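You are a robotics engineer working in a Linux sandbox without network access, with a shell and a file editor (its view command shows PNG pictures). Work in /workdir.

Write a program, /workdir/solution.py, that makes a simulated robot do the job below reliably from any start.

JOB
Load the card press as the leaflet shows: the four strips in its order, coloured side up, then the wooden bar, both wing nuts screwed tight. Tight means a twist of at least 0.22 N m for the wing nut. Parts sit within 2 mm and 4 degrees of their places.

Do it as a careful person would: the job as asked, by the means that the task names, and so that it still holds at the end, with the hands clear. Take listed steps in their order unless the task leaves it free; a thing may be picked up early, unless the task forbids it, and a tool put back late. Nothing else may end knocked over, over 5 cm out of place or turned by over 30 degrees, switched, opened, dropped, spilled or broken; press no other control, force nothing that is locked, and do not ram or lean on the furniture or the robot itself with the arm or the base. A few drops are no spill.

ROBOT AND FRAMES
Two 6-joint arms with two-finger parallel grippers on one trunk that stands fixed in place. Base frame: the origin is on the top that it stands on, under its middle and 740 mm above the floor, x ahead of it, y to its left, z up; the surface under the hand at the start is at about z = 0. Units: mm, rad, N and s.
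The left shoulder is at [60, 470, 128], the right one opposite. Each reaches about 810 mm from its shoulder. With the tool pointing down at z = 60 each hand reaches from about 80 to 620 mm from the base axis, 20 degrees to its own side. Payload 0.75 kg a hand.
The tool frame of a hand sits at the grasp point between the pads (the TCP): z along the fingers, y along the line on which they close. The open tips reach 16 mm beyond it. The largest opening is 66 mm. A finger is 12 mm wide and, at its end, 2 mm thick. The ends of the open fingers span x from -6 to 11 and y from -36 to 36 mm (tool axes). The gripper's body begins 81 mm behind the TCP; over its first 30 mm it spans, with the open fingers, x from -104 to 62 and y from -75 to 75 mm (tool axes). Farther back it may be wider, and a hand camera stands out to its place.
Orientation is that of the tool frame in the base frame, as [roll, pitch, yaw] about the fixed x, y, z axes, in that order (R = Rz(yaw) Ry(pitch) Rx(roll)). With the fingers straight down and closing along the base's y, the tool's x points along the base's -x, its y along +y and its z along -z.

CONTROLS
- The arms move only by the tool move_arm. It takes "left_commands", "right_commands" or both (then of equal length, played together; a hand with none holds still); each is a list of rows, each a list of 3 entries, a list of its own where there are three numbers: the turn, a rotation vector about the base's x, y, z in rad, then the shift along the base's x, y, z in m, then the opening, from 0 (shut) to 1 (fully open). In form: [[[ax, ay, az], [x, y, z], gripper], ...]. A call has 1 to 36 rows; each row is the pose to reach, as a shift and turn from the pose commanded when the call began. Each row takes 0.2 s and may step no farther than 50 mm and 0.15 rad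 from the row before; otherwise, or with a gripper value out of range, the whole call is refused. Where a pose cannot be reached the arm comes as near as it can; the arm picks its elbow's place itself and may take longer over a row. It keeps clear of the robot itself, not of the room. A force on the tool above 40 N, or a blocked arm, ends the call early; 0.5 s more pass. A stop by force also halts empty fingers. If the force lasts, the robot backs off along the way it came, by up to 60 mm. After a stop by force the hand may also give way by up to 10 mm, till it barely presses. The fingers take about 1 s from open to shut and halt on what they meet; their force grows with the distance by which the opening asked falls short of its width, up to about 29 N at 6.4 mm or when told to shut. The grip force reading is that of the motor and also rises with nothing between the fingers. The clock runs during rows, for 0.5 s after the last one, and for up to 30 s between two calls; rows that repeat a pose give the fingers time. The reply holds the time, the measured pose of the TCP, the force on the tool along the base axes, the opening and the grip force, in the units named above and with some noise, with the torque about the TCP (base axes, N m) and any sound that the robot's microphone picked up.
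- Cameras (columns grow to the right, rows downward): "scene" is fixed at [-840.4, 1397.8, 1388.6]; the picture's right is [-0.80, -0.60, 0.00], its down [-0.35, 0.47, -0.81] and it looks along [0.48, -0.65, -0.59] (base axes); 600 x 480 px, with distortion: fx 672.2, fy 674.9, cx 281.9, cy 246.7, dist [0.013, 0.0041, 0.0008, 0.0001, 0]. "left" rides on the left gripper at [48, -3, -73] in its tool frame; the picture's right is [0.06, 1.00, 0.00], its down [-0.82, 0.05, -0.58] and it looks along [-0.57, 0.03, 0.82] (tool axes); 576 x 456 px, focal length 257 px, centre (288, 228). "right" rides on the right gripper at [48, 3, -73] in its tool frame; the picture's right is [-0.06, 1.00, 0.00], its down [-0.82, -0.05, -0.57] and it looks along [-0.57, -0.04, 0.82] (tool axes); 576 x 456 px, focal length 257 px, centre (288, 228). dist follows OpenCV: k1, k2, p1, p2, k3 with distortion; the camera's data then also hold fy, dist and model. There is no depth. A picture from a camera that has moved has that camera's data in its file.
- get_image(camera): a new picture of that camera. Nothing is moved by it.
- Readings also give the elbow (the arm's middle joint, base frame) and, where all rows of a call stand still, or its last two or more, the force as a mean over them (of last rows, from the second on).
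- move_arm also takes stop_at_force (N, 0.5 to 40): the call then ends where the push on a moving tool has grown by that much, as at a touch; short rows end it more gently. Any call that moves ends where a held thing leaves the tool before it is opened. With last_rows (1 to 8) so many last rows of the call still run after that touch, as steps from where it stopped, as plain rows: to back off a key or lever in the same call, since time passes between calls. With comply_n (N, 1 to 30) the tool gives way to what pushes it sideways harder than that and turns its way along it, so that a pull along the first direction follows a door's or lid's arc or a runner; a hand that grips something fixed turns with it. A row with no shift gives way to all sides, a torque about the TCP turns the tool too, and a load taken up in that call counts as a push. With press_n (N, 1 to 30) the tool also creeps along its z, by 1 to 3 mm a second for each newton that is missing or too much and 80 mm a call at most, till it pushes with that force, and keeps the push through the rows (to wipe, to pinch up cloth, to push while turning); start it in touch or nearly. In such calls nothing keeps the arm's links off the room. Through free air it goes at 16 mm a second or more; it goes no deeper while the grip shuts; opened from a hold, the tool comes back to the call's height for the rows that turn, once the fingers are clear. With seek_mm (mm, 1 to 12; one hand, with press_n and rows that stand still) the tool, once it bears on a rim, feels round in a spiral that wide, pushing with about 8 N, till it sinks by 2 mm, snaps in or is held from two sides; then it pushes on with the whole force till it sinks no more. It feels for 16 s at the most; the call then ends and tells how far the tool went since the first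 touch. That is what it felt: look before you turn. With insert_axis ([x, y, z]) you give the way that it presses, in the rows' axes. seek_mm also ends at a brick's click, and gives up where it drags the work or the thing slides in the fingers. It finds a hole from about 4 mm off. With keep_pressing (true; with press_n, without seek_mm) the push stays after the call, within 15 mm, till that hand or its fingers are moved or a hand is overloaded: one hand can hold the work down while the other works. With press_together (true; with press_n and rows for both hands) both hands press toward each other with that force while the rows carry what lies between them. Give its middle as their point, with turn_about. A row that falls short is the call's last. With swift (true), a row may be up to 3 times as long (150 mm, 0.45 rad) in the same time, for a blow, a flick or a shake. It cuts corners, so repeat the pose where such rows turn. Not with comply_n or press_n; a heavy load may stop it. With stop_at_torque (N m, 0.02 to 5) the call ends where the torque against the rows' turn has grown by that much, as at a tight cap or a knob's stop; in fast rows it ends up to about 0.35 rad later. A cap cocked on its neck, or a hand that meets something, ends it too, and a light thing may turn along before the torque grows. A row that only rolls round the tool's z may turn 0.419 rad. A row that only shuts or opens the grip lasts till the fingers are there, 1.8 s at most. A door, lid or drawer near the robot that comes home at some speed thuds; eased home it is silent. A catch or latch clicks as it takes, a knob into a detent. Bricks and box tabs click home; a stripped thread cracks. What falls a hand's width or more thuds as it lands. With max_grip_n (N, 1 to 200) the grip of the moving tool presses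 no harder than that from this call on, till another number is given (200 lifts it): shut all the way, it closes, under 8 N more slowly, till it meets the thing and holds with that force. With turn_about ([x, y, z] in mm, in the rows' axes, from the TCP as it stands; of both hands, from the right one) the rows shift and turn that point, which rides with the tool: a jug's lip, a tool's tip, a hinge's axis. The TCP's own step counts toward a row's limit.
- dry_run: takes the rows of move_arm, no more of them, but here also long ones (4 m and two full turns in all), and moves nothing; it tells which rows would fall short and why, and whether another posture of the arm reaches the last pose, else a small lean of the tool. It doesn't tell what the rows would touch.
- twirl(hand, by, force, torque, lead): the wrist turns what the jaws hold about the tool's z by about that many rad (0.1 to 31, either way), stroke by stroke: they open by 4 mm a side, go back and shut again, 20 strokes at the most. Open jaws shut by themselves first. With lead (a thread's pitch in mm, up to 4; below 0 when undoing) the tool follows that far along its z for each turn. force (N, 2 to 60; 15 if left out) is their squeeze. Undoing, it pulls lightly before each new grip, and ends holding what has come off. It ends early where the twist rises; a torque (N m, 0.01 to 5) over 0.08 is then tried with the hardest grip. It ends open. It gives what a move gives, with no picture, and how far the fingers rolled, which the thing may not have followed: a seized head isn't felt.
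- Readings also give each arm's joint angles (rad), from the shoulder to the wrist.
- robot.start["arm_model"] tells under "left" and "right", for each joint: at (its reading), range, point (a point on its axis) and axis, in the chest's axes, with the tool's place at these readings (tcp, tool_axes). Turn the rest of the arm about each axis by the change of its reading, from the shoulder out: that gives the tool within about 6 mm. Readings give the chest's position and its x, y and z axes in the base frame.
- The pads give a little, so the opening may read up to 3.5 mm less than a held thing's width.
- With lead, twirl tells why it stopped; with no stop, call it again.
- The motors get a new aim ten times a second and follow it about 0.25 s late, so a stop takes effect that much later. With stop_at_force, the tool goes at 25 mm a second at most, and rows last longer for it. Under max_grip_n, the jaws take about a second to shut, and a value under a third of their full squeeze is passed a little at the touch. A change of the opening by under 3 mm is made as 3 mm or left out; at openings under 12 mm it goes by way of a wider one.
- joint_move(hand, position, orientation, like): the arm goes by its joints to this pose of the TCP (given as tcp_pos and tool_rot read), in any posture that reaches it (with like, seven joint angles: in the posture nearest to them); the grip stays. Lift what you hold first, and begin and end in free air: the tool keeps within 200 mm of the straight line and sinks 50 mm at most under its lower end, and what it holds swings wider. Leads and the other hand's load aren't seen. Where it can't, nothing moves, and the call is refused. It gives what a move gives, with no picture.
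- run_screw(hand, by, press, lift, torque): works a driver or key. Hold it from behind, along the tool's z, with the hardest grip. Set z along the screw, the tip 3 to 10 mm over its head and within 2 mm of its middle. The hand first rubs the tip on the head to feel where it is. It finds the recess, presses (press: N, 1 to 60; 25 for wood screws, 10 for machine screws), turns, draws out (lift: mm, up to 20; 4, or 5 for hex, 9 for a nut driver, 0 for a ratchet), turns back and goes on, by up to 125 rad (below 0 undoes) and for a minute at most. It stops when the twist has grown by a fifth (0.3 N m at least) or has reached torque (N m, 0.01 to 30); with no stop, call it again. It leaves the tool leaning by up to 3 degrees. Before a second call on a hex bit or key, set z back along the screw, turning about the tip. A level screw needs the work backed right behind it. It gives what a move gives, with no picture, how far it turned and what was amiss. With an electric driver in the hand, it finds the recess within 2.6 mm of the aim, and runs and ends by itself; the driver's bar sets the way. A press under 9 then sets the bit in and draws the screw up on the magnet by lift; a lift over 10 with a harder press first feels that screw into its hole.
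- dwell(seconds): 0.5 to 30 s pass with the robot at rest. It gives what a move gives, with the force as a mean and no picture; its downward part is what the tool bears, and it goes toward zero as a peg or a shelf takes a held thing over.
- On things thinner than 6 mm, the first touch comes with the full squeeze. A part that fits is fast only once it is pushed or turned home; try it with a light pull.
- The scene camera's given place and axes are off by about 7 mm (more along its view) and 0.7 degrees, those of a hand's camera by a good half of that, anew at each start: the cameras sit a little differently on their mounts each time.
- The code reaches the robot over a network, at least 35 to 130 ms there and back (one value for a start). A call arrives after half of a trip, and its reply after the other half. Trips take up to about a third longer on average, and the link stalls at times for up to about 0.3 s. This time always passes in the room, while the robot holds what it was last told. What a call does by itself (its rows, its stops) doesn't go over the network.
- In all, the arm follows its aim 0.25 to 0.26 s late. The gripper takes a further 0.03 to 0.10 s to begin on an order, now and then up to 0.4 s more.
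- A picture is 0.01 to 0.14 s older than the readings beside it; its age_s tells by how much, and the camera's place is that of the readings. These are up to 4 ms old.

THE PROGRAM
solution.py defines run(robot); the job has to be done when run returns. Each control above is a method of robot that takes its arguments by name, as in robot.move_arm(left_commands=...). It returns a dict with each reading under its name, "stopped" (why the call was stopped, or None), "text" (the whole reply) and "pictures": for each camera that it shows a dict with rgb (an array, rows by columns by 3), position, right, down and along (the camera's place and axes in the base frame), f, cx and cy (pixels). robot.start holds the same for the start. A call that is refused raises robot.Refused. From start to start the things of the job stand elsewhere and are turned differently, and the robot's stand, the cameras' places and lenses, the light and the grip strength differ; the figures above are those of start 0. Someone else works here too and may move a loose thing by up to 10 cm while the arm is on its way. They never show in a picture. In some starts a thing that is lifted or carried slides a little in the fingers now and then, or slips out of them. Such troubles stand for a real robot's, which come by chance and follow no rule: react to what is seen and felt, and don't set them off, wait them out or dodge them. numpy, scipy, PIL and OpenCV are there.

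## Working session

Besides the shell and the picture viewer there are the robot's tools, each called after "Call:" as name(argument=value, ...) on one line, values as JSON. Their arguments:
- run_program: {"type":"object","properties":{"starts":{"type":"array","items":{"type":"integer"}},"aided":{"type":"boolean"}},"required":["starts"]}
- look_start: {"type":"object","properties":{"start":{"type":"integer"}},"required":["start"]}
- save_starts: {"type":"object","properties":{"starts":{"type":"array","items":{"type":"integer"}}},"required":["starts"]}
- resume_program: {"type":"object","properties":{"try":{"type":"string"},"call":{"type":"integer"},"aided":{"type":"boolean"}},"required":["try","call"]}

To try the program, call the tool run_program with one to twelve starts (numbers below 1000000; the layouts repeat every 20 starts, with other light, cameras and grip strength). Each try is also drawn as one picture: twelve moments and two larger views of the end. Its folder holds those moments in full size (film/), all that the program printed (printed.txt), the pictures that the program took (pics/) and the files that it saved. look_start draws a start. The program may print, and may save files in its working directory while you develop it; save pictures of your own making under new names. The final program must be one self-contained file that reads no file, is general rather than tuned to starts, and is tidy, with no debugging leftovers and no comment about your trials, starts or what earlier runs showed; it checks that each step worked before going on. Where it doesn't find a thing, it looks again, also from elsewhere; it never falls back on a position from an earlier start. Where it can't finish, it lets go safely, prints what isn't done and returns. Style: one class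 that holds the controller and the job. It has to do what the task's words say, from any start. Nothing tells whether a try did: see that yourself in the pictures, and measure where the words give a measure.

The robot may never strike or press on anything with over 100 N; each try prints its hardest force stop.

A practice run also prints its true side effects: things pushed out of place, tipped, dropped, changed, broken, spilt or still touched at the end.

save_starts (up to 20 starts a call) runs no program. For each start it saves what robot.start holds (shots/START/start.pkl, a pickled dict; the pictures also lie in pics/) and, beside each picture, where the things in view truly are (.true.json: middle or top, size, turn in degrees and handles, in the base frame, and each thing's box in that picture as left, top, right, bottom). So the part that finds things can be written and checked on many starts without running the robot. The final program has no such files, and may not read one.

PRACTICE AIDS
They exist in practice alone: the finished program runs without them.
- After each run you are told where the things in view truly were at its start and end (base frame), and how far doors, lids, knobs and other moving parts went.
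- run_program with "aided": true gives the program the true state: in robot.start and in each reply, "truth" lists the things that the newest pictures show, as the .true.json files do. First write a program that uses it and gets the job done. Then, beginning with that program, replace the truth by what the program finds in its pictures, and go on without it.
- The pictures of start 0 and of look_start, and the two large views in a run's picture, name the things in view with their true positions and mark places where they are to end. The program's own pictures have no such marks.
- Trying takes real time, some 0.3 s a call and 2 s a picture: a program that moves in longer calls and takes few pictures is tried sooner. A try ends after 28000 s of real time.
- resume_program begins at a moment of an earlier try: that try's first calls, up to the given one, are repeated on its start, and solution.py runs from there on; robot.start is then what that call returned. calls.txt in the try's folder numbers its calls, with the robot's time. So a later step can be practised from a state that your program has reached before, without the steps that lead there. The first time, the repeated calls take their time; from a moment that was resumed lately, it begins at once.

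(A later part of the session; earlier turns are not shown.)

View /workdir/v/a.png

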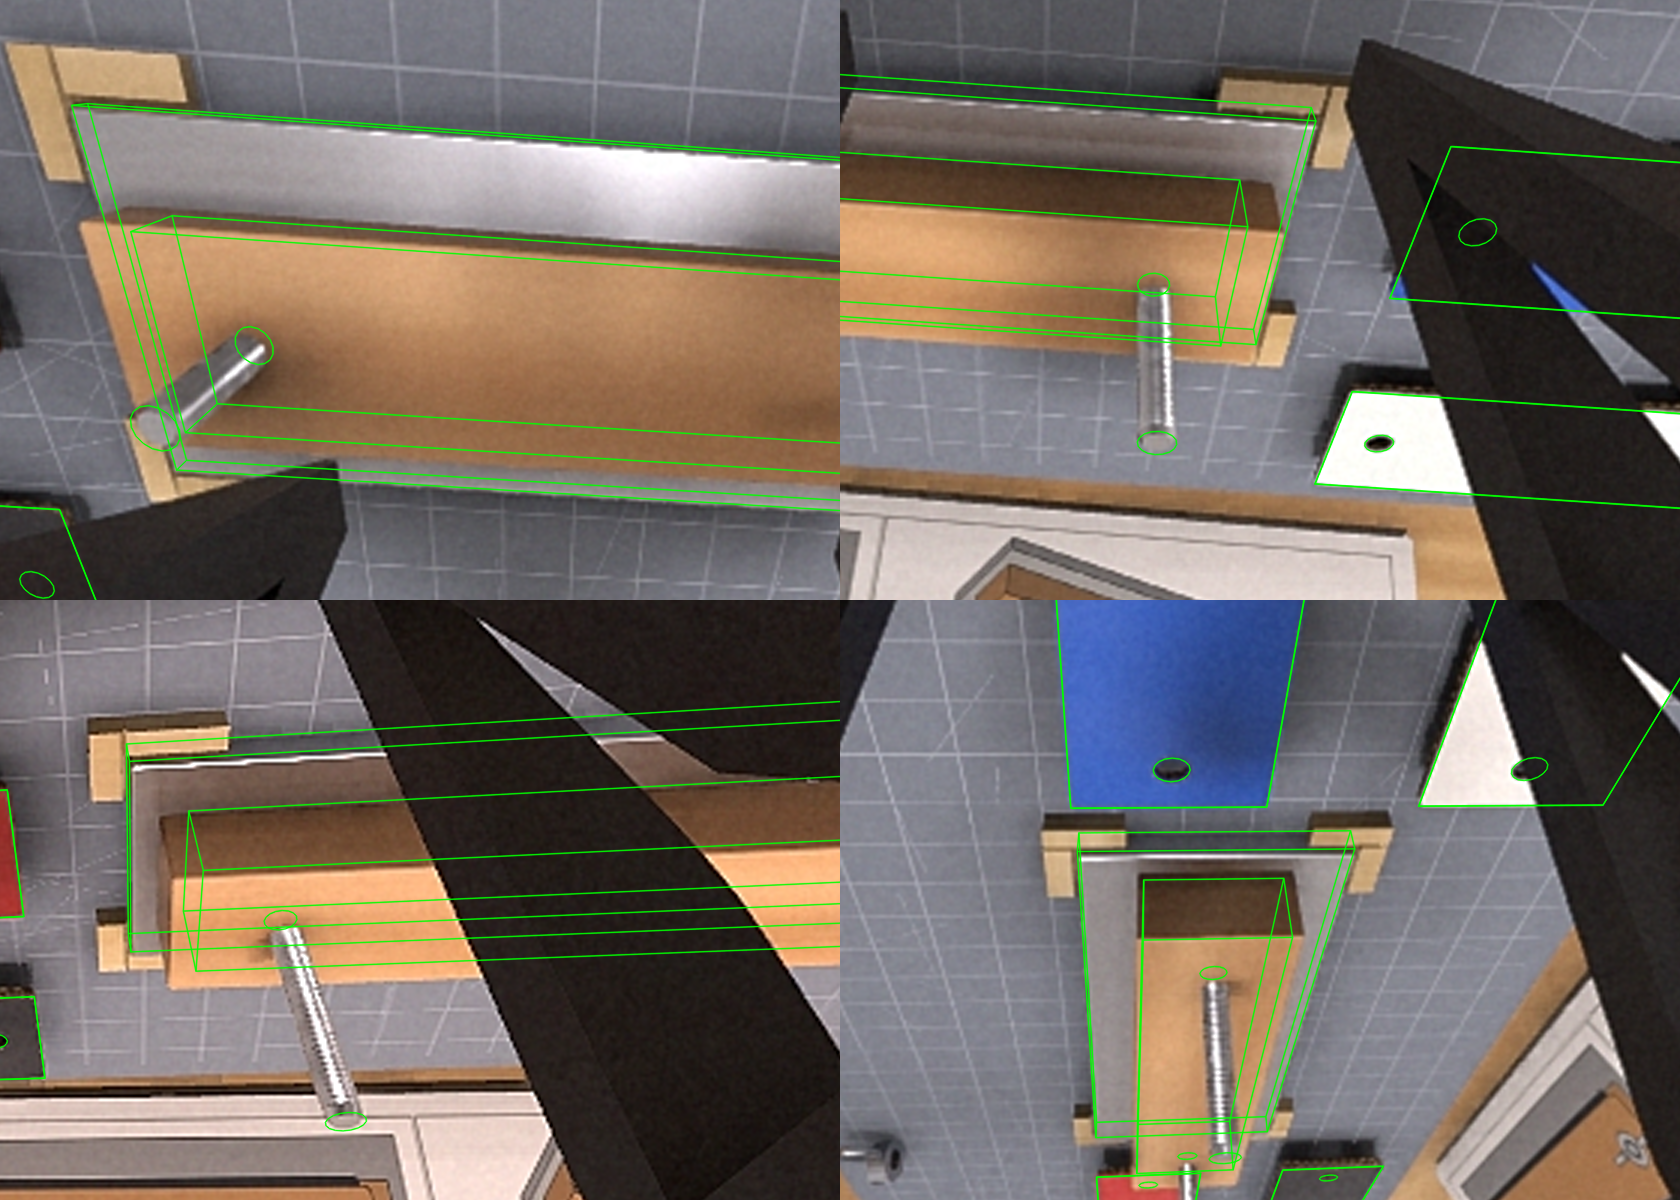

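```bash
cd /workdir; cat > k0.py <<'E'
import pickle,numpy as np
from scipy.spatial.transform import Rotation as Rot
np.set_printoptions(suppress=True,linewidth=200)
IDX=[0,1,3,4,5,6]
class Kin:
    def __init__(s,m,chest):
        s.at=np.array(m['at'])[IDX]; s.pt=np.array(m['point'])[IDX]+chest; s.ax=np.array(m['axis'])[IDX]; s.ax/=np.linalg.norm(s.ax,axis=1)[:,None]
        s.tcp=np.array(m['tcp'])+chest; u,_,v=np.linalg.svd(np.array(m['tool_axes']).T); s.R=u@v
    def fk(s,q):
        R=np.eye(3); t=np.zeros(3); A=[];P=[]
        for i in range(6):
            A.append(R@s.ax[i]); P.append(R@s.pt[i]+t)
            r=Rot.from_rotvec(s.ax[i]*(q[i]-s.at[i])).as_matrix()
            t=t+R@(s.pt[i]-r@s.pt[i]); R=R@r
        p=R@s.tcp+t; A=np.array(A);P=np.array(P)
        return p,R@s.R,np.r_[np.cross(A,p-P).T,A.T]
    def ik(s,p,R,q):
        q=np.array(q,float)
        for _ in range(20):
            p1,R1,J=s.fk(q); e=np.r_[p-p1,Rot.from_matrix(R@R1.T).as_rotvec()]
            W=np.array([1,1,1,200,200,200.]); Jw=J*W[:,None]
            q+=np.linalg.solve(Jw.T@Jw+25*np.eye(6),Jw.T@(e*W))
        return q
if __name__=='__main__':
    st=pickle.load(open('shots/12/start.pkl','rb')); log=pickle.load(open('runs/003_start12/log.pkl','rb'))
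    K=Kin(st['arm_model']['left'],np.array([0,0,128.]))
    pc=np.array(st['left_tcp_pos']); Rc=np.diag([-1.,1,-1]); 
    Rc=Rot.from_euler('xyz',st['left_tool_rot']).as_matrix()
    for t,e in log:
        if t[0]=='move' and t[1]=='left':
            pc=pc+t[2]; Rc=Rot.from_rotvec(t[3]).as_matrix()@Rc
            q=np.array(e['left_joint angles'])[IDX]; p,R,J=K.fk(q)
            qc=K.ik(pc,Rc,q)
            tau=J.T@np.r_[np.array(e['left_wrist_force'])/1000,e['left_ft_torque']]
            print('fk',(p-e['left_tcp_pos']).round(1),'cmd-meas',(pc-e['left_tcp_pos']).round(1),'q',q,'dq',((qc-q)*1000).round(0),'tau',tau.round(2))
E
python3 k0.py
```

```text
fk [ 0.   0.3 -0.6] cmd-meas [  1.3 -12.3  -1.7] q [1.03  0.878 0.255 0.    2.016 1.03 ] dq [  9. -14.  41.   3. -54.   9.] tau [-0.14 -0.03  0.15 -0.04  0.29 -0.05]
fk [-0.1 -0.2 -0.8] cmd-meas [  2.5 -24.1  -2.7] q [1.031 0.887 0.241 0.    2.019 1.031] dq [  17.  -80.  196.    4. -127.   16.] tau [-0.66 -0.05  0.14 -0.23  0.31 -0.02]
fk [ 0.1  0.1 -0.9] cmd-meas [  2.2 -25.3   8.1] q [1.038 0.789 0.712 0.    1.662 1.037] dq [  18.  194. -403.    4.  178.   17.] tau [-0.07 -0.38 -1.41 -0.03 -1.37 -0.03]
fk [-0.1 -0.2 -0.3] cmd-meas [  3.2 -25.8  13.5] q [ 1.042  0.777  0.714 -0.002  1.66   1.04 ] dq [  16.  208. -445.    5.  198.   16.] tau [ 0.29  0.7   0.28  0.12 -0.15 -0.03]
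fk [-0.2  0.2  0.1] cmd-meas [  3.7 -21.9   7.2] q [ 1.18   0.588  1.011 -0.005  1.531  1.173] dq [   7.   81. -166.    5.   58.   11.] tau [ 0.33 -0.28 -1.32  0.09 -1.07 -0.04]
fk [-0.1 -0.2 -0.2] cmd-meas [  5.3 -22.6   1.7] q [1.117 0.365 1.517 0.    1.251 1.121] dq [   7.   61. -103.    9.   25.    4.] tau [ 0.04 -0.12 -1.11  0.03 -0.76  0.04]
fk [ 0.7 -0.1  0.3] cmd-meas [  7.6 -23.5  -3. ] q [ 1.     0.651  0.873  0.033  1.644 -0.567] dq [  19.  120. -206.  -18.   70.   15.] tau [-0.02  0.57  1.28  0.01  0.96  0.05]
fk [-0.2 -0.2  0.3] cmd-meas [  2.1 -23.9  -0.3] q [ 1.002  0.651  0.897  0.     1.6   -0.569] dq [  27.   93. -165.  -20.   48.   22.] tau [-0.26 -0.11 -0.57 -0.06 -0.46 -0.02]
fk [0.5 0.1 0.2] cmd-meas [  1.9 -25.1   4. ] q [ 1.009  0.649  1.04  -0.002  1.464 -0.564] dq [  29.   70. -138.  -18.   33.   27.] tau [-0.01 -0.1  -1.19 -0.02 -1.03  0.  ]
fk [ 0.6  0.1 -0. ] cmd-meas [  2.9 -25.    4.4] q [ 1.009  0.649  1.042 -0.002  1.461 -0.564] dq [  28.   72. -144.  -18.   38.   26.] tau [-0.16  0.14 -0.63 -0.08 -0.6   0.01]
fk [ 0.6  0.2 -0.2] cmd-meas [  3.9 -24.9   4.2] q [ 1.009  0.649  1.042 -0.002  1.461 -0.564] dq [  26.   75. -149.  -18.   40.   24.] tau [ 0.43  0.2  -0.21  0.18 -0.3   0.05]
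fk [0.7 0.2 0.2] cmd-meas [  5.  -24.9   4.1] q [ 1.009  0.648  1.042 -0.002  1.461 -0.564] dq [  24.   79. -154.  -18.   42.   22.] tau [0.11 0.44 0.55 0.01 0.26 0.03]
fk [0.7 0.3 0.1] cmd-meas [  4.  -24.8   4. ] q [ 1.009  0.648  1.042 -0.002  1.461 -0.564] dq [  26.   76. -149.  -18.   40.   24.] tau [ 0.22 -0.   -0.66  0.08 -0.61  0.03]
fk [-0.2 -0.3 -0. ] cmd-meas [  3.  -24.8   3.9] q [ 1.011  0.648  1.042 -0.002  1.461 -0.564] dq [  26.   73. -144.  -18.   38.   26.] tau [ 0.19  0.69  0.23  0.05 -0.13  0.02]
fk [-0.9 -0.3 -0.6] cmd-meas [  2.2 -25.6   6. ] q [ 1.011  0.648  1.051  0.     1.456 -0.564] dq [  27.   71. -149.  -20.   41.   27.] tau [ 0.24 -0.43 -1.41  0.06 -1.06 -0.01]
fk [-0.8 -0.4 -1. ] cmd-meas [  2.8 -25.3   7.1] q [ 1.011  0.648  1.056  0.     1.454 -0.564] dq [  26.   67. -146.  -20.   40.   26.] tau [-0.38 -0.42 -1.5  -0.17 -1.12  0.02]
fk [-0.5 -0.5 -0. ] cmd-meas [  3.  -24.4   7. ] q [ 1.011  0.646  1.056  0.     1.454 -0.564] dq [  25.   64. -138.  -20.   36.   25.] tau [-0.27 -0.07 -1.23 -0.15 -1.07  0.03]
fk [-0.4 -0.5 -0.1] cmd-meas [  3.8 -24.5   7.9] q [ 1.011  0.641  1.068  0.     1.447 -0.564] dq [  24.   65. -142.  -20.   40.   25.] tau [-0.22 -0.42 -1.32 -0.12 -0.93  0.03]
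fk [-0.3 -0.3 -0.2] cmd-meas [  4.2 -26.8   7.7] q [ 1.011  0.641  1.068  0.     1.45  -0.564] dq [  26.   74. -158.  -20.   44.   26.] tau [ 0.01  0.79  0.37 -0.01 -0.1   0.03]
fk [-0.2 -0.2  0.2] cmd-meas [  3.6 -26.6   4. ] q [ 1.012  0.641  1.054  0.     1.456 -0.564] dq [  27.   82. -159.  -20.   45.   28.] tau [ 0.    0.64  0.89 -0.03  0.48 -0.01]
fk [-0.4 -0.4 -0. ] cmd-meas [  3.1 -26.2  -1. ] q [ 1.014  0.641  1.038  0.     1.463 -0.564] dq [  27.   91. -159.  -20.   45.   30.] tau [ 0.08  0.66  1.29 -0.03  0.85 -0.03]
fk [ 0.1 -0.  -0.2] cmd-meas [  3.9 -26.4   0.8] q [ 1.014  0.641  1.038  0.     1.466 -0.562] dq [  27.   91. -165.  -20.   48.   28.] tau [ 0.19  0.58  1.1   0.03  0.68 -0.01]
fk [ 0.4 -0.2  0.2] cmd-meas [  4.1 -26.4   1.2] q [ 1.014  0.641  1.031  0.     1.473 -0.562] dq [  27.   90. -164.  -20.   48.   28.] tau [ 0.12  0.39  0.88 -0.03  0.61 -0.01]
fk [ 0.3 -0.2 -0.3] cmd-meas [  3.9 -26.3   1.7] q [ 1.014  0.642  1.026  0.     1.478 -0.562] dq [  27.   89. -166.  -20.   49.   27.] tau [-0.15 -0.1   0.43 -0.08  0.42 -0.01]
fk [ 0.2  0.1 -0.5] cmd-meas [  3.8 -26.   -0.5] q [ 1.014  0.642  1.026  0.     1.478 -0.562] dq [  27.   89. -159.  -20.   43.   28.] tau [-0.02 -0.21  0.25 -0.02  0.35 -0.04]
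fk [ 0.5 -0.   0.3] cmd-meas [  3.2 -24.7  -2.2] q [ 1.014  0.641  1.026  0.     1.47  -0.562] dq [  27.   91. -153.  -20.   44.   28.] tau [ 0.18 -0.66 -0.72  0.06 -0.28  0.02]
fk [ 0.5  0.1 -0.6] cmd-meas [  2.9 -24.   -4. ] q [ 1.014  0.642  1.028  0.     1.464 -0.562] dq [  27.   90. -149.  -20.   44.   28.] tau [ 0.02 -0.59 -0.73 -0.02 -0.34 -0.02]
fk [-0.2  0.4  0. ] cmd-meas [  5.3 -21.7  -2.8] q [ 0.681 -0.005  1.95   0.     1.201 -0.888] dq [ 47.  45. -45. -17. -25.  52.] tau [-0.   -0.31 -0.98 -0.04 -0.47 -0.01]
fk [-0.4 -0.  -0.7] cmd-meas [  6.1 -21.3  -9.8] q [ 0.674  0.065  2.058  0.002  1.007 -0.899] dq [ 45.  62. -48. -21. -28.  57.] tau [-0.12 -0.24 -0.33 -0.02 -0.11  0.04]
fk [-0.  -0.3  0.2] cmd-meas [  6.6 -21.5  -9. ] q [ 0.672  0.082  2.063  0.002  0.991 -0.902] dq [ 47.  67. -55. -24. -17.  61.] tau [ 0.31 -0.32 -0.4   0.2  -0.09  0.02]
fk [-0.   0.2 -0.5] cmd-meas [  8.8 -23.4  -6.5] q [ 0.67   0.089  2.063  0.002  1.002 -0.904] dq [ 49.  63. -63. -26. -18.  66.] tau [-0.08  0.05  0.32 -0.02  0.17  0.02]
fk [ 0.   0.4 -0.3] cmd-meas [  9.  -24.6  -5.6] q [ 0.67   0.089  2.056 -0.003  1.005 -0.899] dq [ 50.  61. -63. -23. -21.  66.] tau [0.21 0.25 0.78 0.13 0.43 0.03]
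fk [-0.3 -0.1 -0.2] cmd-meas [  4.4 -25.1  -5.5] q [ 0.922 -0.08   2.108 -0.023  1.148  0.935] dq [ 33.  73. -65.   3. -16.  32.] tau [-0.08  0.27 -0.43 -0.06 -0.47 -0.06]
fk [-0.3 -0.1  0. ] cmd-meas [  4.2 -23.9 -10.3] q [ 1.1   -0.103  2.347 -0.379  0.784  1.353] dq [ 25.  94. -67. -15. -18.  40.] tau [-0.06 -0.19 -0.5  -0.11 -0.16 -0.  ]
fk [-0.1  0.3 -0.3] cmd-meas [  7.  -23.9  -6.6] q [ 0.932 -0.206  1.904 -0.007  1.449  0.93 ] dq [ 24.  77. -58.   6. -24.  24.] tau [0.15 0.09 0.84 0.11 0.48 0.01]
```

```bash
cd /workdir; cat > solution.py <<'E'
import sys; sys.path.insert(0,'/workdir')
import numpy as np, pickle, time, os
from scipy.spatial.transform import Rotation as Rot
from k0 import Kin,IDX

def down(yaw):
    c,s=np.cos(yaw),np.sin(yaw)
    return np.array([[c,-s,0],[s,c,0],[0,0,1]])@np.diag([-1.,1,-1])

class J:
    def __init__(s,r):
        s.r=r; s.last=r.start; s.log=[]; s.g={'left':1.,'right':1.}
        s.K={h:Kin(r.start['arm_model'][h],np.array([0,0,128.])) for h in s.g}
        s.cmd={h:s.pose(h) for h in s.g}
    def pose(s,h):
        return np.array(s.last[h+'_tcp_pos']),Rot.from_euler('xyz',s.last[h+'_tool_rot']).as_matrix()
    def q(s,h): return s.K[h].ik(*s.pose(h),np.array(s.last[h+'_joint angles'])[IDX])
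    def send(s,h,poses,tag='',**kw):
        p0,R0=s.cmd[h]
        rows=[[list(Rot.from_matrix(R@R0.T).as_rotvec()),list((p-p0)/1000),s.g[h]] for p,R in poses]
        rep=s.r.move_arm(**{h+'_commands':rows},**kw); s.last=rep; s.cmd[h]=poses[-1]
        s.log.append((tag,h,s.cmd[h],{k:v for k,v in rep.items() if k!='pictures'}))
    def move(s,h,p,R,hold=0,tag='move'):
        p0,R0=s.cmd[h]; d=np.array(p)-p0; w=Rot.from_matrix(R@R0.T).as_rotvec()
        n=int(max(1,np.ceil(np.linalg.norm(d)/35),np.ceil(np.linalg.norm(w)/0.14)))
        P=[(p0+d*k/n,Rot.from_rotvec(w*k/n).as_matrix()@R0) for k in range(1,n+1)]
        s.send(h,P+[P[-1]]*hold,tag)
    def qrows(s,h,Q,tag): s.send(h,[s.K[h].fk(q)[:2] for q in Q],tag)

def run(robot):
    j=J(robot); h='left'
    j.move('right',[250,-330,250],down(0))
    j.move(h,[320,60,110],down(-np.pi/2),hold=3)
    print(j.last['text'])
    q0=j.K[h].ik(*j.cmd[h],j.q(h))
    for a in list(range(1,9))+list(range(7,-9,-1))+list(range(-7,9)):
        j.qrows(h,[q0+a*0.003*np.array([1,1,-1,1,1,1])],'sweep')
    for k in range(3):
        j.last=robot.dwell(seconds=2); j.log.append(('dwell',h,j.cmd[h],{k:v for k,v in j.last.items() if k!='pictures'}))
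    rng=np.random.default_rng(0)
    for per,n in ((1,12),(2,16),(2,32),(3,30)):
        for k in range(6):
            q1=q0+rng.uniform(-1,1,6)*0.015
            amp=np.array([1,1,-1,1,1,1])*0.02
            j.qrows(h,[q1+amp*(1-(i//per)/(n//per))*(-1)**(i//per) for i in range(n)]+[q1],f'dither{per}_{n}')
    pickle.dump(j.log,open('log.pkl','wb'))
E
cat > k1.py <<'E'
from k0 import *
import sys
run=sys.argv[1]
st=pickle.load(open('shots/12/start.pkl','rb')); log=pickle.load(open(run+'/log.pkl','rb'))
K=Kin(st['arm_model']['left'],np.array([0,0,128.])); qr=None
for tag,h,(pc,Rc),e in log:
    if h!='left': continue
    q=K.ik(np.array(e['left_tcp_pos']),Rot.from_euler('xyz',e['left_tool_rot']).as_matrix(),np.array(e['left_joint angles'])[IDX]); p,R,J=K.fk(q)
    qc=K.ik(pc,Rc,q)
    if qr is None: qr=qc; print(qr)
    tau=J.T@np.r_[np.array(e['left_wrist_force'])/1000,e['left_ft_torque']]
    f=lambda v,k=1:' '.join('%6.1f'%(x*k) for x in v)
    print('%-10s'%tag,'%5.1f'%((qc-qr)[0]*1000),'| q',f(q-qr,1000),'| c-q',f(qc-q,1000),'| tau',f(tau,10),'| dp',f(pc-p))
E
```

```text
(no output)
```

Call:
run_program(starts=[12], aided=true)

```text
start 12: the program ran to its end; ended at 174 s after 69 calls; force stops 0; side effects: none; picture: runs/004_start12/film.png
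truly, at the start (base frame, mm): card strip middle [324.0, -245.0, 20.0], turned -90.0 degrees; card strip middle [414.0, 235.0, 20.0], turned -90.0 degrees; card strip middle [324.0, 235.0, 20.0], turned -90.0 degrees; card strip middle [414.0, -245.0, 20.0], turned -90.0 degrees; press bar middle [158.0, 207.0, 16.0], turned 29.0 degrees; wing nut middle [196.0, -138.0, 16.0], turned -71.0 degrees; wing nut middle [249.0, -331.0, 16.0], turned 150.0 degrees; card press middle [339.0, -5.0, 43.0], turned -90.0 degrees; press board middle [319.0, -5.0, 9.0], turned -90.0 degrees; leaflet middle [589.0, -17.0, 133.0], turned -91.0 degrees
truly, at the end (base frame, mm): card strip middle [324.0, -245.0, 20.0], turned -90.0 degrees; card strip middle [414.0, 235.0, 20.0], turned -90.0 degrees; card strip middle [324.0, 235.0, 20.0], turned -90.0 degrees; card strip middle [414.0, -245.0, 20.0], turned -90.0 degrees; press bar middle [158.0, 207.0, 16.0], turned 29.0 degrees; wing nut middle [196.0, -138.0, 16.0], turned -71.0 degrees; wing nut middle [249.0, -331.0, 16.0], turned 150.0 degrees; card press middle [339.0, -5.0, 43.0], turned -90.0 degrees; press board middle [319.0, -5.0, 9.0], turned -90.0 degrees; leaflet middle [589.0, -17.0, 133.0], turned -91.0 degrees
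time_s: 5.4
left_tcp_pos: [320.3, 62.8, 112.1]
left_tool_rot: [-3.114, -0.003, 1.58]
left_wrist_force: [-0.4, 1.0, 0.5]
left_mean force: [-0.74, 0.97, 0.27]
left_ft_torque: [0.04, 0.05, 0.03]
left_opening: 66.1
left_gripper_force: 0.1
left_joint angles: [0.993, 0.482, 0.0, 1.272, 0.021, 1.407, -0.572]
left_elbow: [165.1, 309.0, 365.9]
right_tcp_pos: [251.4, -327.6, 252.4]
right_tool_rot: [3.134, 0.004, 3.142]
right_wrist_force: [1.8, 1.2, 1.7]
right_mean force: [1.47, 1.42, 0.92]
right_ft_torque: [-0.05, -0.04, -0.02]
right_opening: 66.1
right_gripper_force: 0.0
right_joint angles: [0.637, -0.4, 0.0, 1.888, 0.003, 1.646, 0.637]
right_elbow: [10.2, -506.9, 427.9]
left joints allow a turn about the tool's z of: [2.443, -3.491]
chest position: [0.1, 0.0, 127.8]
chest axes: [[1.0, 0.0, 0.0], [0.0, 1.0, 0.0], [0.0, 0.0, 1.0]]
```

```bash
cd /workdir; python3 k1.py $(ls -d runs/*_start* | tail -1)
```

```text
[ 1.00574704  0.47845123  1.28388355 -0.00038853  1.37973983 -0.56575189]
move         0.0 | q  -12.6    3.2  -12.1   21.9   26.3   -7.1 | c-q   12.6   -3.2   12.1  -21.9  -26.3    7.1 | tau   -1.3   -1.6    1.8   -0.2    2.7    0.3 | dp   -0.3   -2.8   -2.1
sweep        3.0 | q  -11.8    4.6  -14.1   24.2   27.2   -8.8 | c-q   14.8   -1.6   11.1  -21.2  -24.2   11.8 | tau   -1.0   -7.3   -3.3   -0.5    1.6    0.0 | dp   -1.5   -3.3   -2.6
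sweep        6.0 | q   -7.1    3.7  -11.9   23.6   23.1   -7.0 | c-q   13.1    2.3    5.9  -17.6  -17.1   13.0 | tau    1.2   -4.0   -2.2    0.3    0.5   -0.1 | dp   -1.4   -3.1   -2.9
sweep        9.0 | q   -5.2    5.9   -9.3   28.5   23.8   -7.1 | c-q   14.2    3.1    0.3  -19.5  -14.8   16.1 | tau   -2.5   -7.3   -2.0   -1.2    1.5   -0.2 | dp   -1.1   -4.0   -1.7
sweep       12.0 | q   -0.5    7.1  -10.6   30.3   24.7   -1.6 | c-q   12.5    4.9   -1.4  -18.3  -12.7   13.6 | tau    1.8   -0.5    0.9    0.1    1.3   -0.3 | dp   -0.6   -3.6   -2.1
sweep       15.0 | q    1.2   10.3   -9.9   35.4   29.9   -1.7 | c-q   13.8    4.7   -5.1  -20.4  -14.9   16.7 | tau    0.6    1.1    3.9   -0.1    2.2   -0.3 | dp   -0.1   -4.9   -0.9
sweep       18.0 | q    6.1   14.4  -11.5   36.0   32.1    5.2 | c-q   11.9    3.6   -6.5  -18.0  -14.1   12.8 | tau   -3.8    4.3   13.6   -2.2    8.9   -0.3 | dp    0.4   -4.8   -0.0
sweep       21.0 | q    7.5   18.2  -14.9   39.6   37.3    6.2 | c-q   13.5    2.8   -6.1  -18.6  -16.3   14.8 | tau   -4.8    3.1   11.6   -2.3    7.8   -0.2 | dp    0.0   -5.5    0.2
sweep       24.0 | q   11.5   20.1  -18.2   41.8   41.1   10.0 | c-q   12.5    3.9   -5.8  -17.8  -17.1   14.0 | tau   -2.5    1.4    9.8   -1.1    7.0    0.1 | dp    0.3   -5.3   -0.4
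sweep       21.0 | q   11.4   21.3  -19.5   42.3   40.3    9.7 | c-q    9.6   -0.3   -1.5  -21.3  -19.3   11.3 | tau   -1.3    2.5    3.3   -0.5    1.7    0.4 | dp    1.8   -3.8    0.3
sweep       18.0 | q   11.8   21.8  -20.1   42.3   40.4    8.1 | c-q    6.2   -3.8    2.1  -24.3  -22.4    9.9 | tau    0.3    7.1    8.9   -0.1    3.6    0.3 | dp    3.6   -2.4    1.0
sweep       15.0 | q   11.9   22.1  -21.0   37.7   40.7    8.1 | c-q    3.1   -7.1    6.0  -22.7  -25.7    6.9 | tau   -2.6    2.9    4.1   -1.1    2.1   -0.1 | dp    4.5   -1.6    1.5
sweep       12.0 | q    9.7   21.1  -17.2   33.8   30.9    6.2 | c-q    2.3   -9.1    5.2  -21.8  -18.9    5.8 | tau   -1.0   -4.4   -7.2    0.6   -3.4    0.4 | dp    4.1   -0.5    2.7
sweep        9.0 | q    5.4   21.1  -17.5   32.8   30.8    3.1 | c-q    3.6  -12.1    8.5  -23.8  -21.8    5.9 | tau    2.4   -0.0   -5.8    1.3   -4.7    0.1 | dp    3.8   -0.5    3.2
sweep        6.0 | q    1.3   22.1  -14.0   28.2   25.9   -0.3 | c-q    4.7  -16.1    8.0  -22.2  -19.9    6.3 | tau    5.7    0.2   -8.6    3.2   -6.7    0.6 | dp    3.0   -0.8    5.4
sweep        3.0 | q   -0.3   20.2   -8.4   28.1   22.3   -3.0 | c-q    3.3  -17.2    5.4  -25.1  -19.3    6.0 | tau   -1.5   -2.4   -6.9    0.1   -4.4    0.3 | dp    4.3   -0.6    6.6
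sweep        0.0 | q   -4.5   20.6   -9.3   27.9   23.0   -7.2 | c-q    4.5  -20.6    9.3  -27.9  -23.0    7.2 | tau   -0.0    2.5   -4.5    0.5   -5.1    0.5 | dp    4.2   -0.4    7.1
sweep       -3.0 | q   -5.3   18.4   -2.5   20.3   13.5   -6.8 | c-q    2.3  -21.4    5.5  -23.3  -16.5    3.8 | tau    1.6   -0.2  -10.8    1.5   -8.4    0.5 | dp    4.2   -0.1    8.7
sweep       -6.0 | q   -8.8   17.9   -2.4   20.2   13.9  -10.3 | c-q    2.8  -23.9    8.4  -26.2  -19.9    4.3 | tau   -1.5    6.3   -7.1   -0.7   -8.8    0.2 | dp    4.4    0.1    9.0
sweep       -9.0 | q  -10.5   12.6    2.9   15.2    8.5  -13.1 | c-q    1.5  -21.6    6.1  -24.2  -17.5    4.1 | tau    3.8   -0.6  -14.4    2.1  -11.2    0.2 | dp    4.7    0.2    8.6
sweep      -12.0 | q  -16.3   11.2    3.9   14.2    8.5  -16.7 | c-q    4.3  -23.2    8.1  -26.2  -20.5    4.7 | tau    0.0   -2.6  -10.1    0.6   -7.1    0.3 | dp    3.9   -0.4    8.8
sweep      -15.0 | q  -17.6    8.5    4.1    8.1    7.1  -25.9 | c-q    2.6  -23.5   10.9  -23.1  -22.1   10.9 | tau    2.4   -3.0  -14.0    0.8   -9.4    0.2 | dp    3.8    0.1    8.2
sweep      -18.0 | q  -22.4    8.9    3.5    8.0    7.4  -30.7 | c-q    4.4  -26.9   14.5  -26.0  -25.4   12.7 | tau   -3.3   -3.9  -11.1   -0.7   -6.9    0.4 | dp    3.5    0.1    8.8
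sweep      -21.0 | q  -24.2    3.5    8.3    3.2    2.4  -31.5 | c-q    3.2  -24.5   12.7  -24.2  -23.4   10.5 | tau   -5.7    0.7   -9.4   -1.8   -7.5    0.3 | dp    3.7    0.2    8.1
sweep      -24.0 | q  -28.9    2.0   10.3    3.1    1.9  -36.3 | c-q    4.9  -26.0   13.7  -27.1  -25.9   12.3 | tau    1.5    1.0   -7.6    0.7   -6.5    0.2 | dp    3.6   -0.1    8.6
sweep      -21.0 | q  -29.2    0.4   12.0    3.1    1.8  -36.5 | c-q    8.2  -21.4    9.0  -24.1  -22.8   15.5 | tau   -1.9    0.9  -11.2   -0.4   -9.1    0.1 | dp    2.1   -1.8    7.7
sweep      -18.0 | q  -29.6    0.4   13.7    5.4    0.4  -35.4 | c-q   11.6  -18.4    4.3  -23.4  -18.4   17.4 | tau   -3.9   -3.3  -11.6   -2.2   -7.8   -0.4 | dp    0.8   -3.0    7.7
sweep      -15.0 | q  -28.2   -0.0   14.0    5.4    0.5  -34.0 | c-q   13.2  -15.0    1.0  -20.4  -15.5   19.0 | tau   -3.1    3.7   -4.3   -1.2   -5.3   -0.1 | dp   -0.3   -3.9    7.0
sweep      -12.0 | q  -25.1   -0.0   12.8    6.8    8.7  -32.1 | c-q   13.1  -12.0   -0.8  -18.8  -20.7   20.1 | tau    4.1    1.9    4.3    1.4    2.3   -0.4 | dp    0.3   -5.3    6.0
sweep       -9.0 | q  -21.9    0.0   12.4    5.7   10.7  -28.6 | c-q   12.9   -9.0   -3.4  -14.7  -19.7   19.6 | tau   -1.9    6.0    9.3   -1.4    4.3   -0.3 | dp   -0.0   -6.0    5.3
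sweep       -6.0 | q  -20.5   -0.1    5.1   16.2   18.9  -27.2 | c-q   14.5   -5.9    0.9  -22.2  -24.9   21.2 | tau   -2.9    4.6    9.7   -1.7    5.4   -0.4 | dp    0.4   -5.5    2.5
sweep       -3.0 | q  -16.6    0.5    3.6   16.3   19.8  -25.2 | c-q   13.6   -3.5   -0.6  -19.3  -22.8   22.2 | tau   -0.8    2.9    8.0   -0.8    5.4   -0.5 | dp    0.3   -5.5    1.8
sweep        0.0 | q  -14.0    0.2    3.7   18.5   18.7  -14.1 | c-q   14.0   -0.2   -3.7  -18.5  -18.7   14.1 | tau   -0.2    4.8   12.0   -0.8    7.2   -0.4 | dp   -0.1   -5.6    1.1
sweep        3.0 | q   -7.4    0.2    4.4   18.7   17.9   -7.5 | c-q   10.4    2.8   -7.4  -15.7  -14.9   10.5 | tau    1.4   -0.7    8.4    0.1    6.8    0.1 | dp    0.9   -5.1    0.7
sweep        6.0 | q   -5.0    0.5    2.0   22.1   22.2   -5.6 | c-q   11.0    5.5   -8.0  -16.1  -16.2   11.6 | tau    0.3    1.6   10.6   -0.6    7.4   -0.4 | dp    1.0   -5.5   -0.4
sweep        9.0 | q   -3.5    3.7   -0.5   25.4   25.7   -2.7 | c-q   12.5    5.3   -8.5  -16.4  -16.7   11.7 | tau    0.0    6.7   13.7   -0.6    7.5   -0.1 | dp    0.5   -6.1   -0.2
sweep       12.0 | q    0.3    8.8   -6.5   28.2   31.7    0.8 | c-q   11.7    3.2   -5.5  -16.2  -19.7   11.2 | tau   -1.5    3.7    9.6   -1.4    5.8   -0.9 | dp    0.7   -5.7   -0.1
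sweep       15.0 | q    3.3   10.4   -6.1   27.8   30.4    3.9 | c-q   11.7    4.6   -8.9  -12.8  -15.4   11.1 | tau   -2.1    1.8   10.7   -1.2    7.8   -0.4 | dp    0.1   -6.1    0.3
sweep       18.0 | q    4.0   14.9  -10.7   38.9   33.9    4.6 | c-q   14.0    3.1   -7.3  -20.9  -15.9   13.4 | tau    2.4    1.6   12.1    0.2    8.8   -0.1 | dp    0.3   -5.5    0.4
sweep       21.0 | q    5.8   15.4  -10.2   39.8   33.4    4.2 | c-q   15.2    5.6  -10.8  -18.8  -12.4   16.8 | tau   -0.4    2.8   12.1   -0.7    8.4   -0.1 | dp   -0.5   -6.2    0.2
sweep       24.0 | q   11.8   19.4  -14.9   42.4   37.7   10.0 | c-q   12.2    4.6   -9.1  -18.4  -13.7   14.0 | tau    1.4    3.4   10.8   -0.4    6.9   -0.1 | dp    0.6   -5.3    0.2
dwell       24.0 | q   12.7   20.5  -17.1   42.4   38.7   10.9 | c-q   11.3    3.5   -6.9  -18.4  -14.7   13.1 | tau    1.1    4.4   10.4   -0.3    6.2   -0.3 | dp    0.8   -4.8    0.1
dwell       24.0 | q   13.2   21.8  -20.4   42.4   40.6   11.6 | c-q   10.8    2.2   -3.6  -18.4  -16.6   12.4 | tau    2.3    0.2    7.2    0.4    5.5   -0.1 | dp    0.8   -4.3   -0.2
dwell       24.0 | q   13.2   21.0  -19.0   43.5   38.4   11.2 | c-q   10.8    3.0   -5.0  -19.5  -14.4   12.8 | tau    2.0    1.3    6.5    0.9    4.5    0.2 | dp    0.9   -4.1   -0.2
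dither1_12   4.1 | q   -3.3    7.0  -13.7    8.6   26.3    2.5 | c-q    7.4  -13.9   -0.0  -23.1  -16.9    9.8 | tau    4.9    1.4   -3.9    1.8   -3.7    0.0 | dp    2.7   -2.5    6.8
dither1_12   3.2 | q   -4.8   11.4    6.3   35.0   22.0  -24.9 | c-q    8.0   -4.5   -5.0  -21.9  -12.5    9.9 | tau    0.3   -3.8   -2.8    0.1    0.1    0.1 | dp    2.5   -3.0    3.4
dither1_12  10.7 | q   -0.7   -2.2    6.8   11.6   30.3  -13.2 | c-q   11.4  -11.8    0.1  -21.3  -19.4   14.5 | tau   -0.6    1.4   -2.5   -0.2   -2.6   -0.2 | dp    1.1   -4.1    5.6
dither1_12  -6.0 | q  -15.7    1.6   -5.2   12.6   18.7   -8.7 | c-q    9.7   -3.9   -8.9  -23.8  -13.6   13.1 | tau    1.1    3.5    5.1    0.7    2.4    0.2 | dp    2.7   -4.2    4.5
dither1_12   3.5 | q   -6.2    3.5   19.4   36.4   18.8   -5.6 | c-q    9.6   -7.0   -4.5  -22.0  -13.3   10.1 | tau   -1.5   -4.8   -5.4   -1.0   -1.8    0.0 | dp    1.9   -3.5    4.5
dither1_12   5.7 | q   -0.8    4.0  -14.0   30.7   21.5  -17.1 | c-q    6.4   -7.3    3.1  -24.1  -20.7   11.4 | tau   -1.7   -0.9    0.2   -1.0    0.6    0.3 | dp    3.2   -2.0    2.6
dither2_16  -0.4 | q  -10.5   18.7   18.1   19.1   17.5  -20.3 | c-q   10.1   -7.1   -5.1  -23.4  -15.3   15.0 | tau   -0.8    0.2   -0.6   -0.2   -0.4    0.1 | dp    2.3   -4.0    4.7
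dither2_16   2.8 | q   -4.8    2.5    2.9   35.2    8.6   -9.4 | c-q    7.6   -7.3   -6.1  -23.5  -16.8   13.0 | tau    2.5    3.5    6.2    0.8    3.2   -0.2 | dp    3.5   -3.7    5.3
dither2_16 -12.5 | q  -21.2   18.9    8.8   12.2   31.0  -26.4 | c-q    8.7   -8.9   -0.2  -20.0  -19.7   13.2 | tau   -4.1    1.1   -0.9   -2.2   -1.0    0.0 | dp    2.1   -3.6    4.1
dither2_16  -4.9 | q  -11.0   -0.9   -1.0   29.0   12.4  -23.2 | c-q    6.0   -9.6   -0.5  -20.1  -20.4    9.7 | tau    2.6    1.2   -2.1    0.6   -2.0   -0.1 | dp    3.2   -3.1    4.8
dither2_16  -2.9 | q  -12.3   -3.0   -9.8   23.6   14.7   -8.4 | c-q    9.4   -6.0   -2.5  -21.2  -20.7   13.5 | tau   -0.3    4.2    5.6   -0.5    2.3    0.3 | dp    2.3   -4.3    3.7
dither2_16  -9.0 | q  -18.5   20.4   -0.5    9.2   21.3    2.4 | c-q    9.5   -7.1   -3.5  -21.1  -17.4   10.4 | tau   -0.1    0.3   -2.6   -0.3   -2.2   -0.3 | dp    2.1   -4.1    4.4
dither2_32  -1.8 | q   -8.6   19.6   -2.3   19.6   17.2    4.2 | c-q    6.8   -5.9    2.3  -21.9  -13.6   10.7 | tau    0.8   -6.0  -10.0    0.4   -4.8    0.1 | dp    2.1   -1.3    2.1
dither2_32  13.5 | q    2.6    7.9   12.6   19.9   16.8   -4.7 | c-q   10.9   -9.1   -4.9  -20.0  -15.9   13.3 | tau    1.5    2.2    1.3    0.4    0.2   -0.2 | dp    1.3   -4.6    5.7
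dither2_32  -2.6 | q  -10.4   17.1   11.5   34.3    3.5   -7.0 | c-q    7.9  -10.1   -5.1  -21.3  -15.1   13.9 | tau    2.9    3.3    4.3    1.2    1.6    0.3 | dp    2.8   -3.6    6.2
dither2_32  12.8 | q    2.7   25.7  -15.8   33.3   33.1    2.4 | c-q   10.1  -11.6    1.2  -22.4  -18.6   11.3 | tau    1.5   -1.0   -2.8    0.7   -2.0   -0.1 | dp    1.5   -3.3    5.1
dither2_32 -10.5 | q  -18.4   23.3   14.9   31.0   20.2  -21.5 | c-q    7.8   -9.1   -3.2  -21.4  -20.8   13.4 | tau    3.0    1.4    2.1    0.8    0.5    0.1 | dp    3.2   -4.1    5.0
dither2_32   9.1 | q   -1.4   22.1   -4.5   25.0   12.1   -0.8 | c-q   10.5   -9.4   -2.5  -23.8  -13.8   13.8 | tau   -2.3    0.3   -2.0   -1.5   -1.3   -0.5 | dp    1.6   -3.3    5.2
dither3_30 -13.8 | q  -23.1   15.8    2.3    5.8   23.0  -25.6 | c-q    9.4   -8.9    1.1  -19.9  -16.4   11.1 | tau    3.1   -0.2   -0.8    1.2   -1.0   -0.2 | dp    1.3   -3.0    3.9
dither3_30   7.7 | q    0.4   11.0   12.9    5.9   33.0  -26.7 | c-q    7.4  -10.6   -0.1  -18.9  -22.8   13.7 | tau    1.2    5.4    6.6    0.3    2.8   -0.1 | dp    2.7   -4.0    4.9
dither3_30  -4.7 | q  -16.0    4.4   20.0   21.4    6.4  -24.8 | c-q   11.3   -6.5   -6.0  -19.6  -13.6   17.1 | tau    0.2   -3.1   -2.7    0.3   -0.4   -0.2 | dp    1.1   -4.6    4.8
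dither3_30  11.6 | q    3.0   -2.6  -10.2   16.1   17.1  -10.7 | c-q    8.7   -5.6   -1.1  -22.4  -14.5   12.3 | tau   -2.0   -1.5   -0.3   -0.8    0.4    0.2 | dp    1.9   -2.6    3.0
dither3_30   9.3 | q   -0.3   14.3   -6.6   18.3   26.4   -8.1 | c-q    9.6  -12.5    0.2  -20.9  -16.8   11.9 | tau   -0.5    1.7    0.7   -0.7   -0.1   -0.1 | dp    1.5   -3.3    5.9
dither3_30  13.8 | q    6.0    7.1    0.6   23.4   32.8  -22.6 | c-q    7.8  -11.0    1.0  -20.6  -22.4   11.9 | tau   -3.3   -2.3   -1.2   -1.0    0.2   -0.1 | dp    2.6   -3.6    4.8
```

```bash
cd /workdir; cat > solution.py <<'E'
import sys; sys.path.insert(0,'/workdir')
import numpy as np, pickle, time, os
from scipy.spatial.transform import Rotation as Rot
from k0 import Kin,IDX

def down(yaw,pitch=0,roll=0):
    return Rot.from_euler('z',yaw).as_matrix()@np.diag([-1.,1,-1])@Rot.from_euler('YX',[pitch,roll]).as_matrix()

class J:
    def __init__(s,r):
        s.r=r; s.last=r.start; s.log=[]; s.g={'left':1.,'right':1.}
        s.K={h:Kin(r.start['arm_model'][h],np.array([0,0,128.])) for h in s.g}
        s.cmd={h:(s.pose(h)[0],down(0)) for h in s.g}
        s.qc={h:s.q(h) for h in s.g}
    def pose(s,h):
        return np.array(s.last[h+'_tcp_pos']),Rot.from_euler('xyz',s.last[h+'_tool_rot']).as_matrix()
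    def q(s,h): return s.K[h].ik(*s.pose(h),np.array(s.last[h+'_joint angles'])[IDX])
    def send(s,h,poses,tag='',**kw):
        for i in range(0,len(poses),36):
            p0,R0=s.cmd[h]
            rows=[[list(Rot.from_matrix(R@R0.T).as_rotvec()),list((p-p0)/1000),s.g[h]] for p,R in poses[i:i+36]]
            rep=s.r.move_arm(**{h+'_commands':rows},**kw); s.last=rep; s.cmd[h]=poses[i:i+36][-1]
        s.log.append((tag,h,s.cmd[h],{k:v for k,v in rep.items() if k!='pictures'}))
    def move(s,h,p,R,hold=1,tag='move'):
        K=s.K[h]; q=s.qc[h]; p=np.array(p,float)
        sg=1 if h=='left' else -1
        az=np.arctan2(p[1]-470*sg,p[0]-60); yaw=np.arctan2(-R[1,0],-R[0,0]); d=(yaw-az+np.pi)%(2*np.pi)-np.pi
        q1=K.ik(p,R,K.ik(p,R,[-sg*az,0.3,1.4,0,1.4,d*(1 if h=='left' else -1)]))
        pp,RR,_=K.fk(q1)
        if np.linalg.norm(pp-p)>0.5 or q1[2]<0.55 or abs(q1[5])>2.9 or abs(q1[3])>1.5 or not 0.3<q1[4]<2.1: print('skip',p,q1.round(2)); return False
        n=2
        while True:
            P=[K.fk(q+(q1-q)*k/n)[:2] for k in range(n+1)]
            if max(np.linalg.norm(a[0]-b[0]) for a,b in zip(P,P[1:]))<40 and max(Rot.from_matrix(a[1]@b[1].T).magnitude() for a,b in zip(P,P[1:]))<0.135: break
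            n+=1
        s.send(h,P[1:]+[P[-1]]*hold,tag); s.qc[h]=q1
        print(h,'err',(s.pose(h)[0]-p).round(1),np.degrees(Rot.from_matrix(s.pose(h)[1]@R.T).as_rotvec()).round(1),s.last['stopped'])
        return True
    def pic(s,c):
        rep=s.r.get_image(camera=c); p=dict(rep['pictures'][c]); p['rgb']=np.array(p['rgb'])
        s.log.append(('pic',c,p,{k:v for k,v in s.last.items() if k!='pictures'},rep.get('truth')))

def run(robot):
    j=J(robot); rng=np.random.default_rng(1)
    T=robot.start['truth']
    P=np.array([t for t in T if t['name']=='card press'][0]['centre'])
    j.move('right',[220,-370,250],down(0))
    for h,sg in (('left',1),('right',-1)):
        j.move(h,[P[0]-40,P[1]+sg*120,200],down(0)); j.pic(h)
        k=0
        while k<26:
            yaw=rng.uniform(-2.2,1.5)*sg; pitch=rng.choice([0,0,rng.uniform(-0.5,0.6)]); roll=rng.choice([0,0,0,rng.uniform(-0.5,0.5)])
            p=[P[0]+rng.uniform(-120,0),P[1]+sg*rng.uniform(-20,260),rng.uniform(135,170)]
            if j.move(h,p,down(yaw,pitch,roll)): j.pic(h); k+=1
        if h=='left':
            j.move(h,[P[0]+20,P[1]+60,200],down(0,-0.5)); j.pic(h)
            j.move(h,[P[0],P[1]+40,220],down(0,-0.7)); j.pic(h)
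            for g in (0.6,0.3,0,1):
                j.g[h]=g; j.move(h,[P[0]-110,P[1]+80,110],down(0,0.3),hold=6); j.pic(h)
            j.move('left',[220,370,250],down(0))
    for k in range(2):
        N=[np.array(t['centre']) for t in j.log[-1][4]+T if t['name']=='wing nut' and t['centre'][1]<-100][0] if k==0 else [np.array(t['centre']) for t in j.log[-1][4]+[dict(name='wing nut',centre=N)] if t['name']=='wing nut'][0]
        j.move('right',N+[0,0,130],down(0.8,0.5)); j.pic('right')
    for yaw,pitch in ((0.8,0.5),(0.8,0),(-0.5,0),(-0.5,0.5),(2.2,0.5),(2.2,0)):
        j.move('right',N+[0,0,38],down(yaw,pitch)); j.pic('right')
    pickle.dump((robot.start,j.log),open('log.pkl','wb'))
E
python3 - <<'E'
import pickle,numpy as np
from k0 import *
import importlib.util
sp=importlib.util.spec_from_file_location('s','solution.py'); m=importlib.util.module_from_spec(sp); sp.loader.exec_module(m)
st=pickle.load(open('shots/12/start.pkl','rb'))
for h,sg in(('left',1),('right',-1)):
    K=Kin(st['arm_model'][h],np.array([0,0,128.]))
    for yaw in (-0.5,0,0.5):
        print(h,yaw,K.ik(np.array([300,sg*200.,150]),m.down(yaw),K.at).round(2))
print(m.down(0,0.5).round(2))
E
```

```text
left -0.5 [0.84 0.04 1.79 0.   1.32 0.34]
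left 0 [0.84 0.04 1.79 0.   1.32 0.84]
left 0.5 [0.84 0.04 1.79 0.   1.32 1.34]
right -0.5 [0.84 0.04 1.79 0.   1.32 1.34]
right 0 [0.84 0.04 1.79 0.   1.32 0.84]
right 0.5 [0.84 0.04 1.79 0.   1.32 0.34]
[[-0.88  0.   -0.48]
 [ 0.    1.    0.  ]
 [ 0.48  0.   -0.88]]
```

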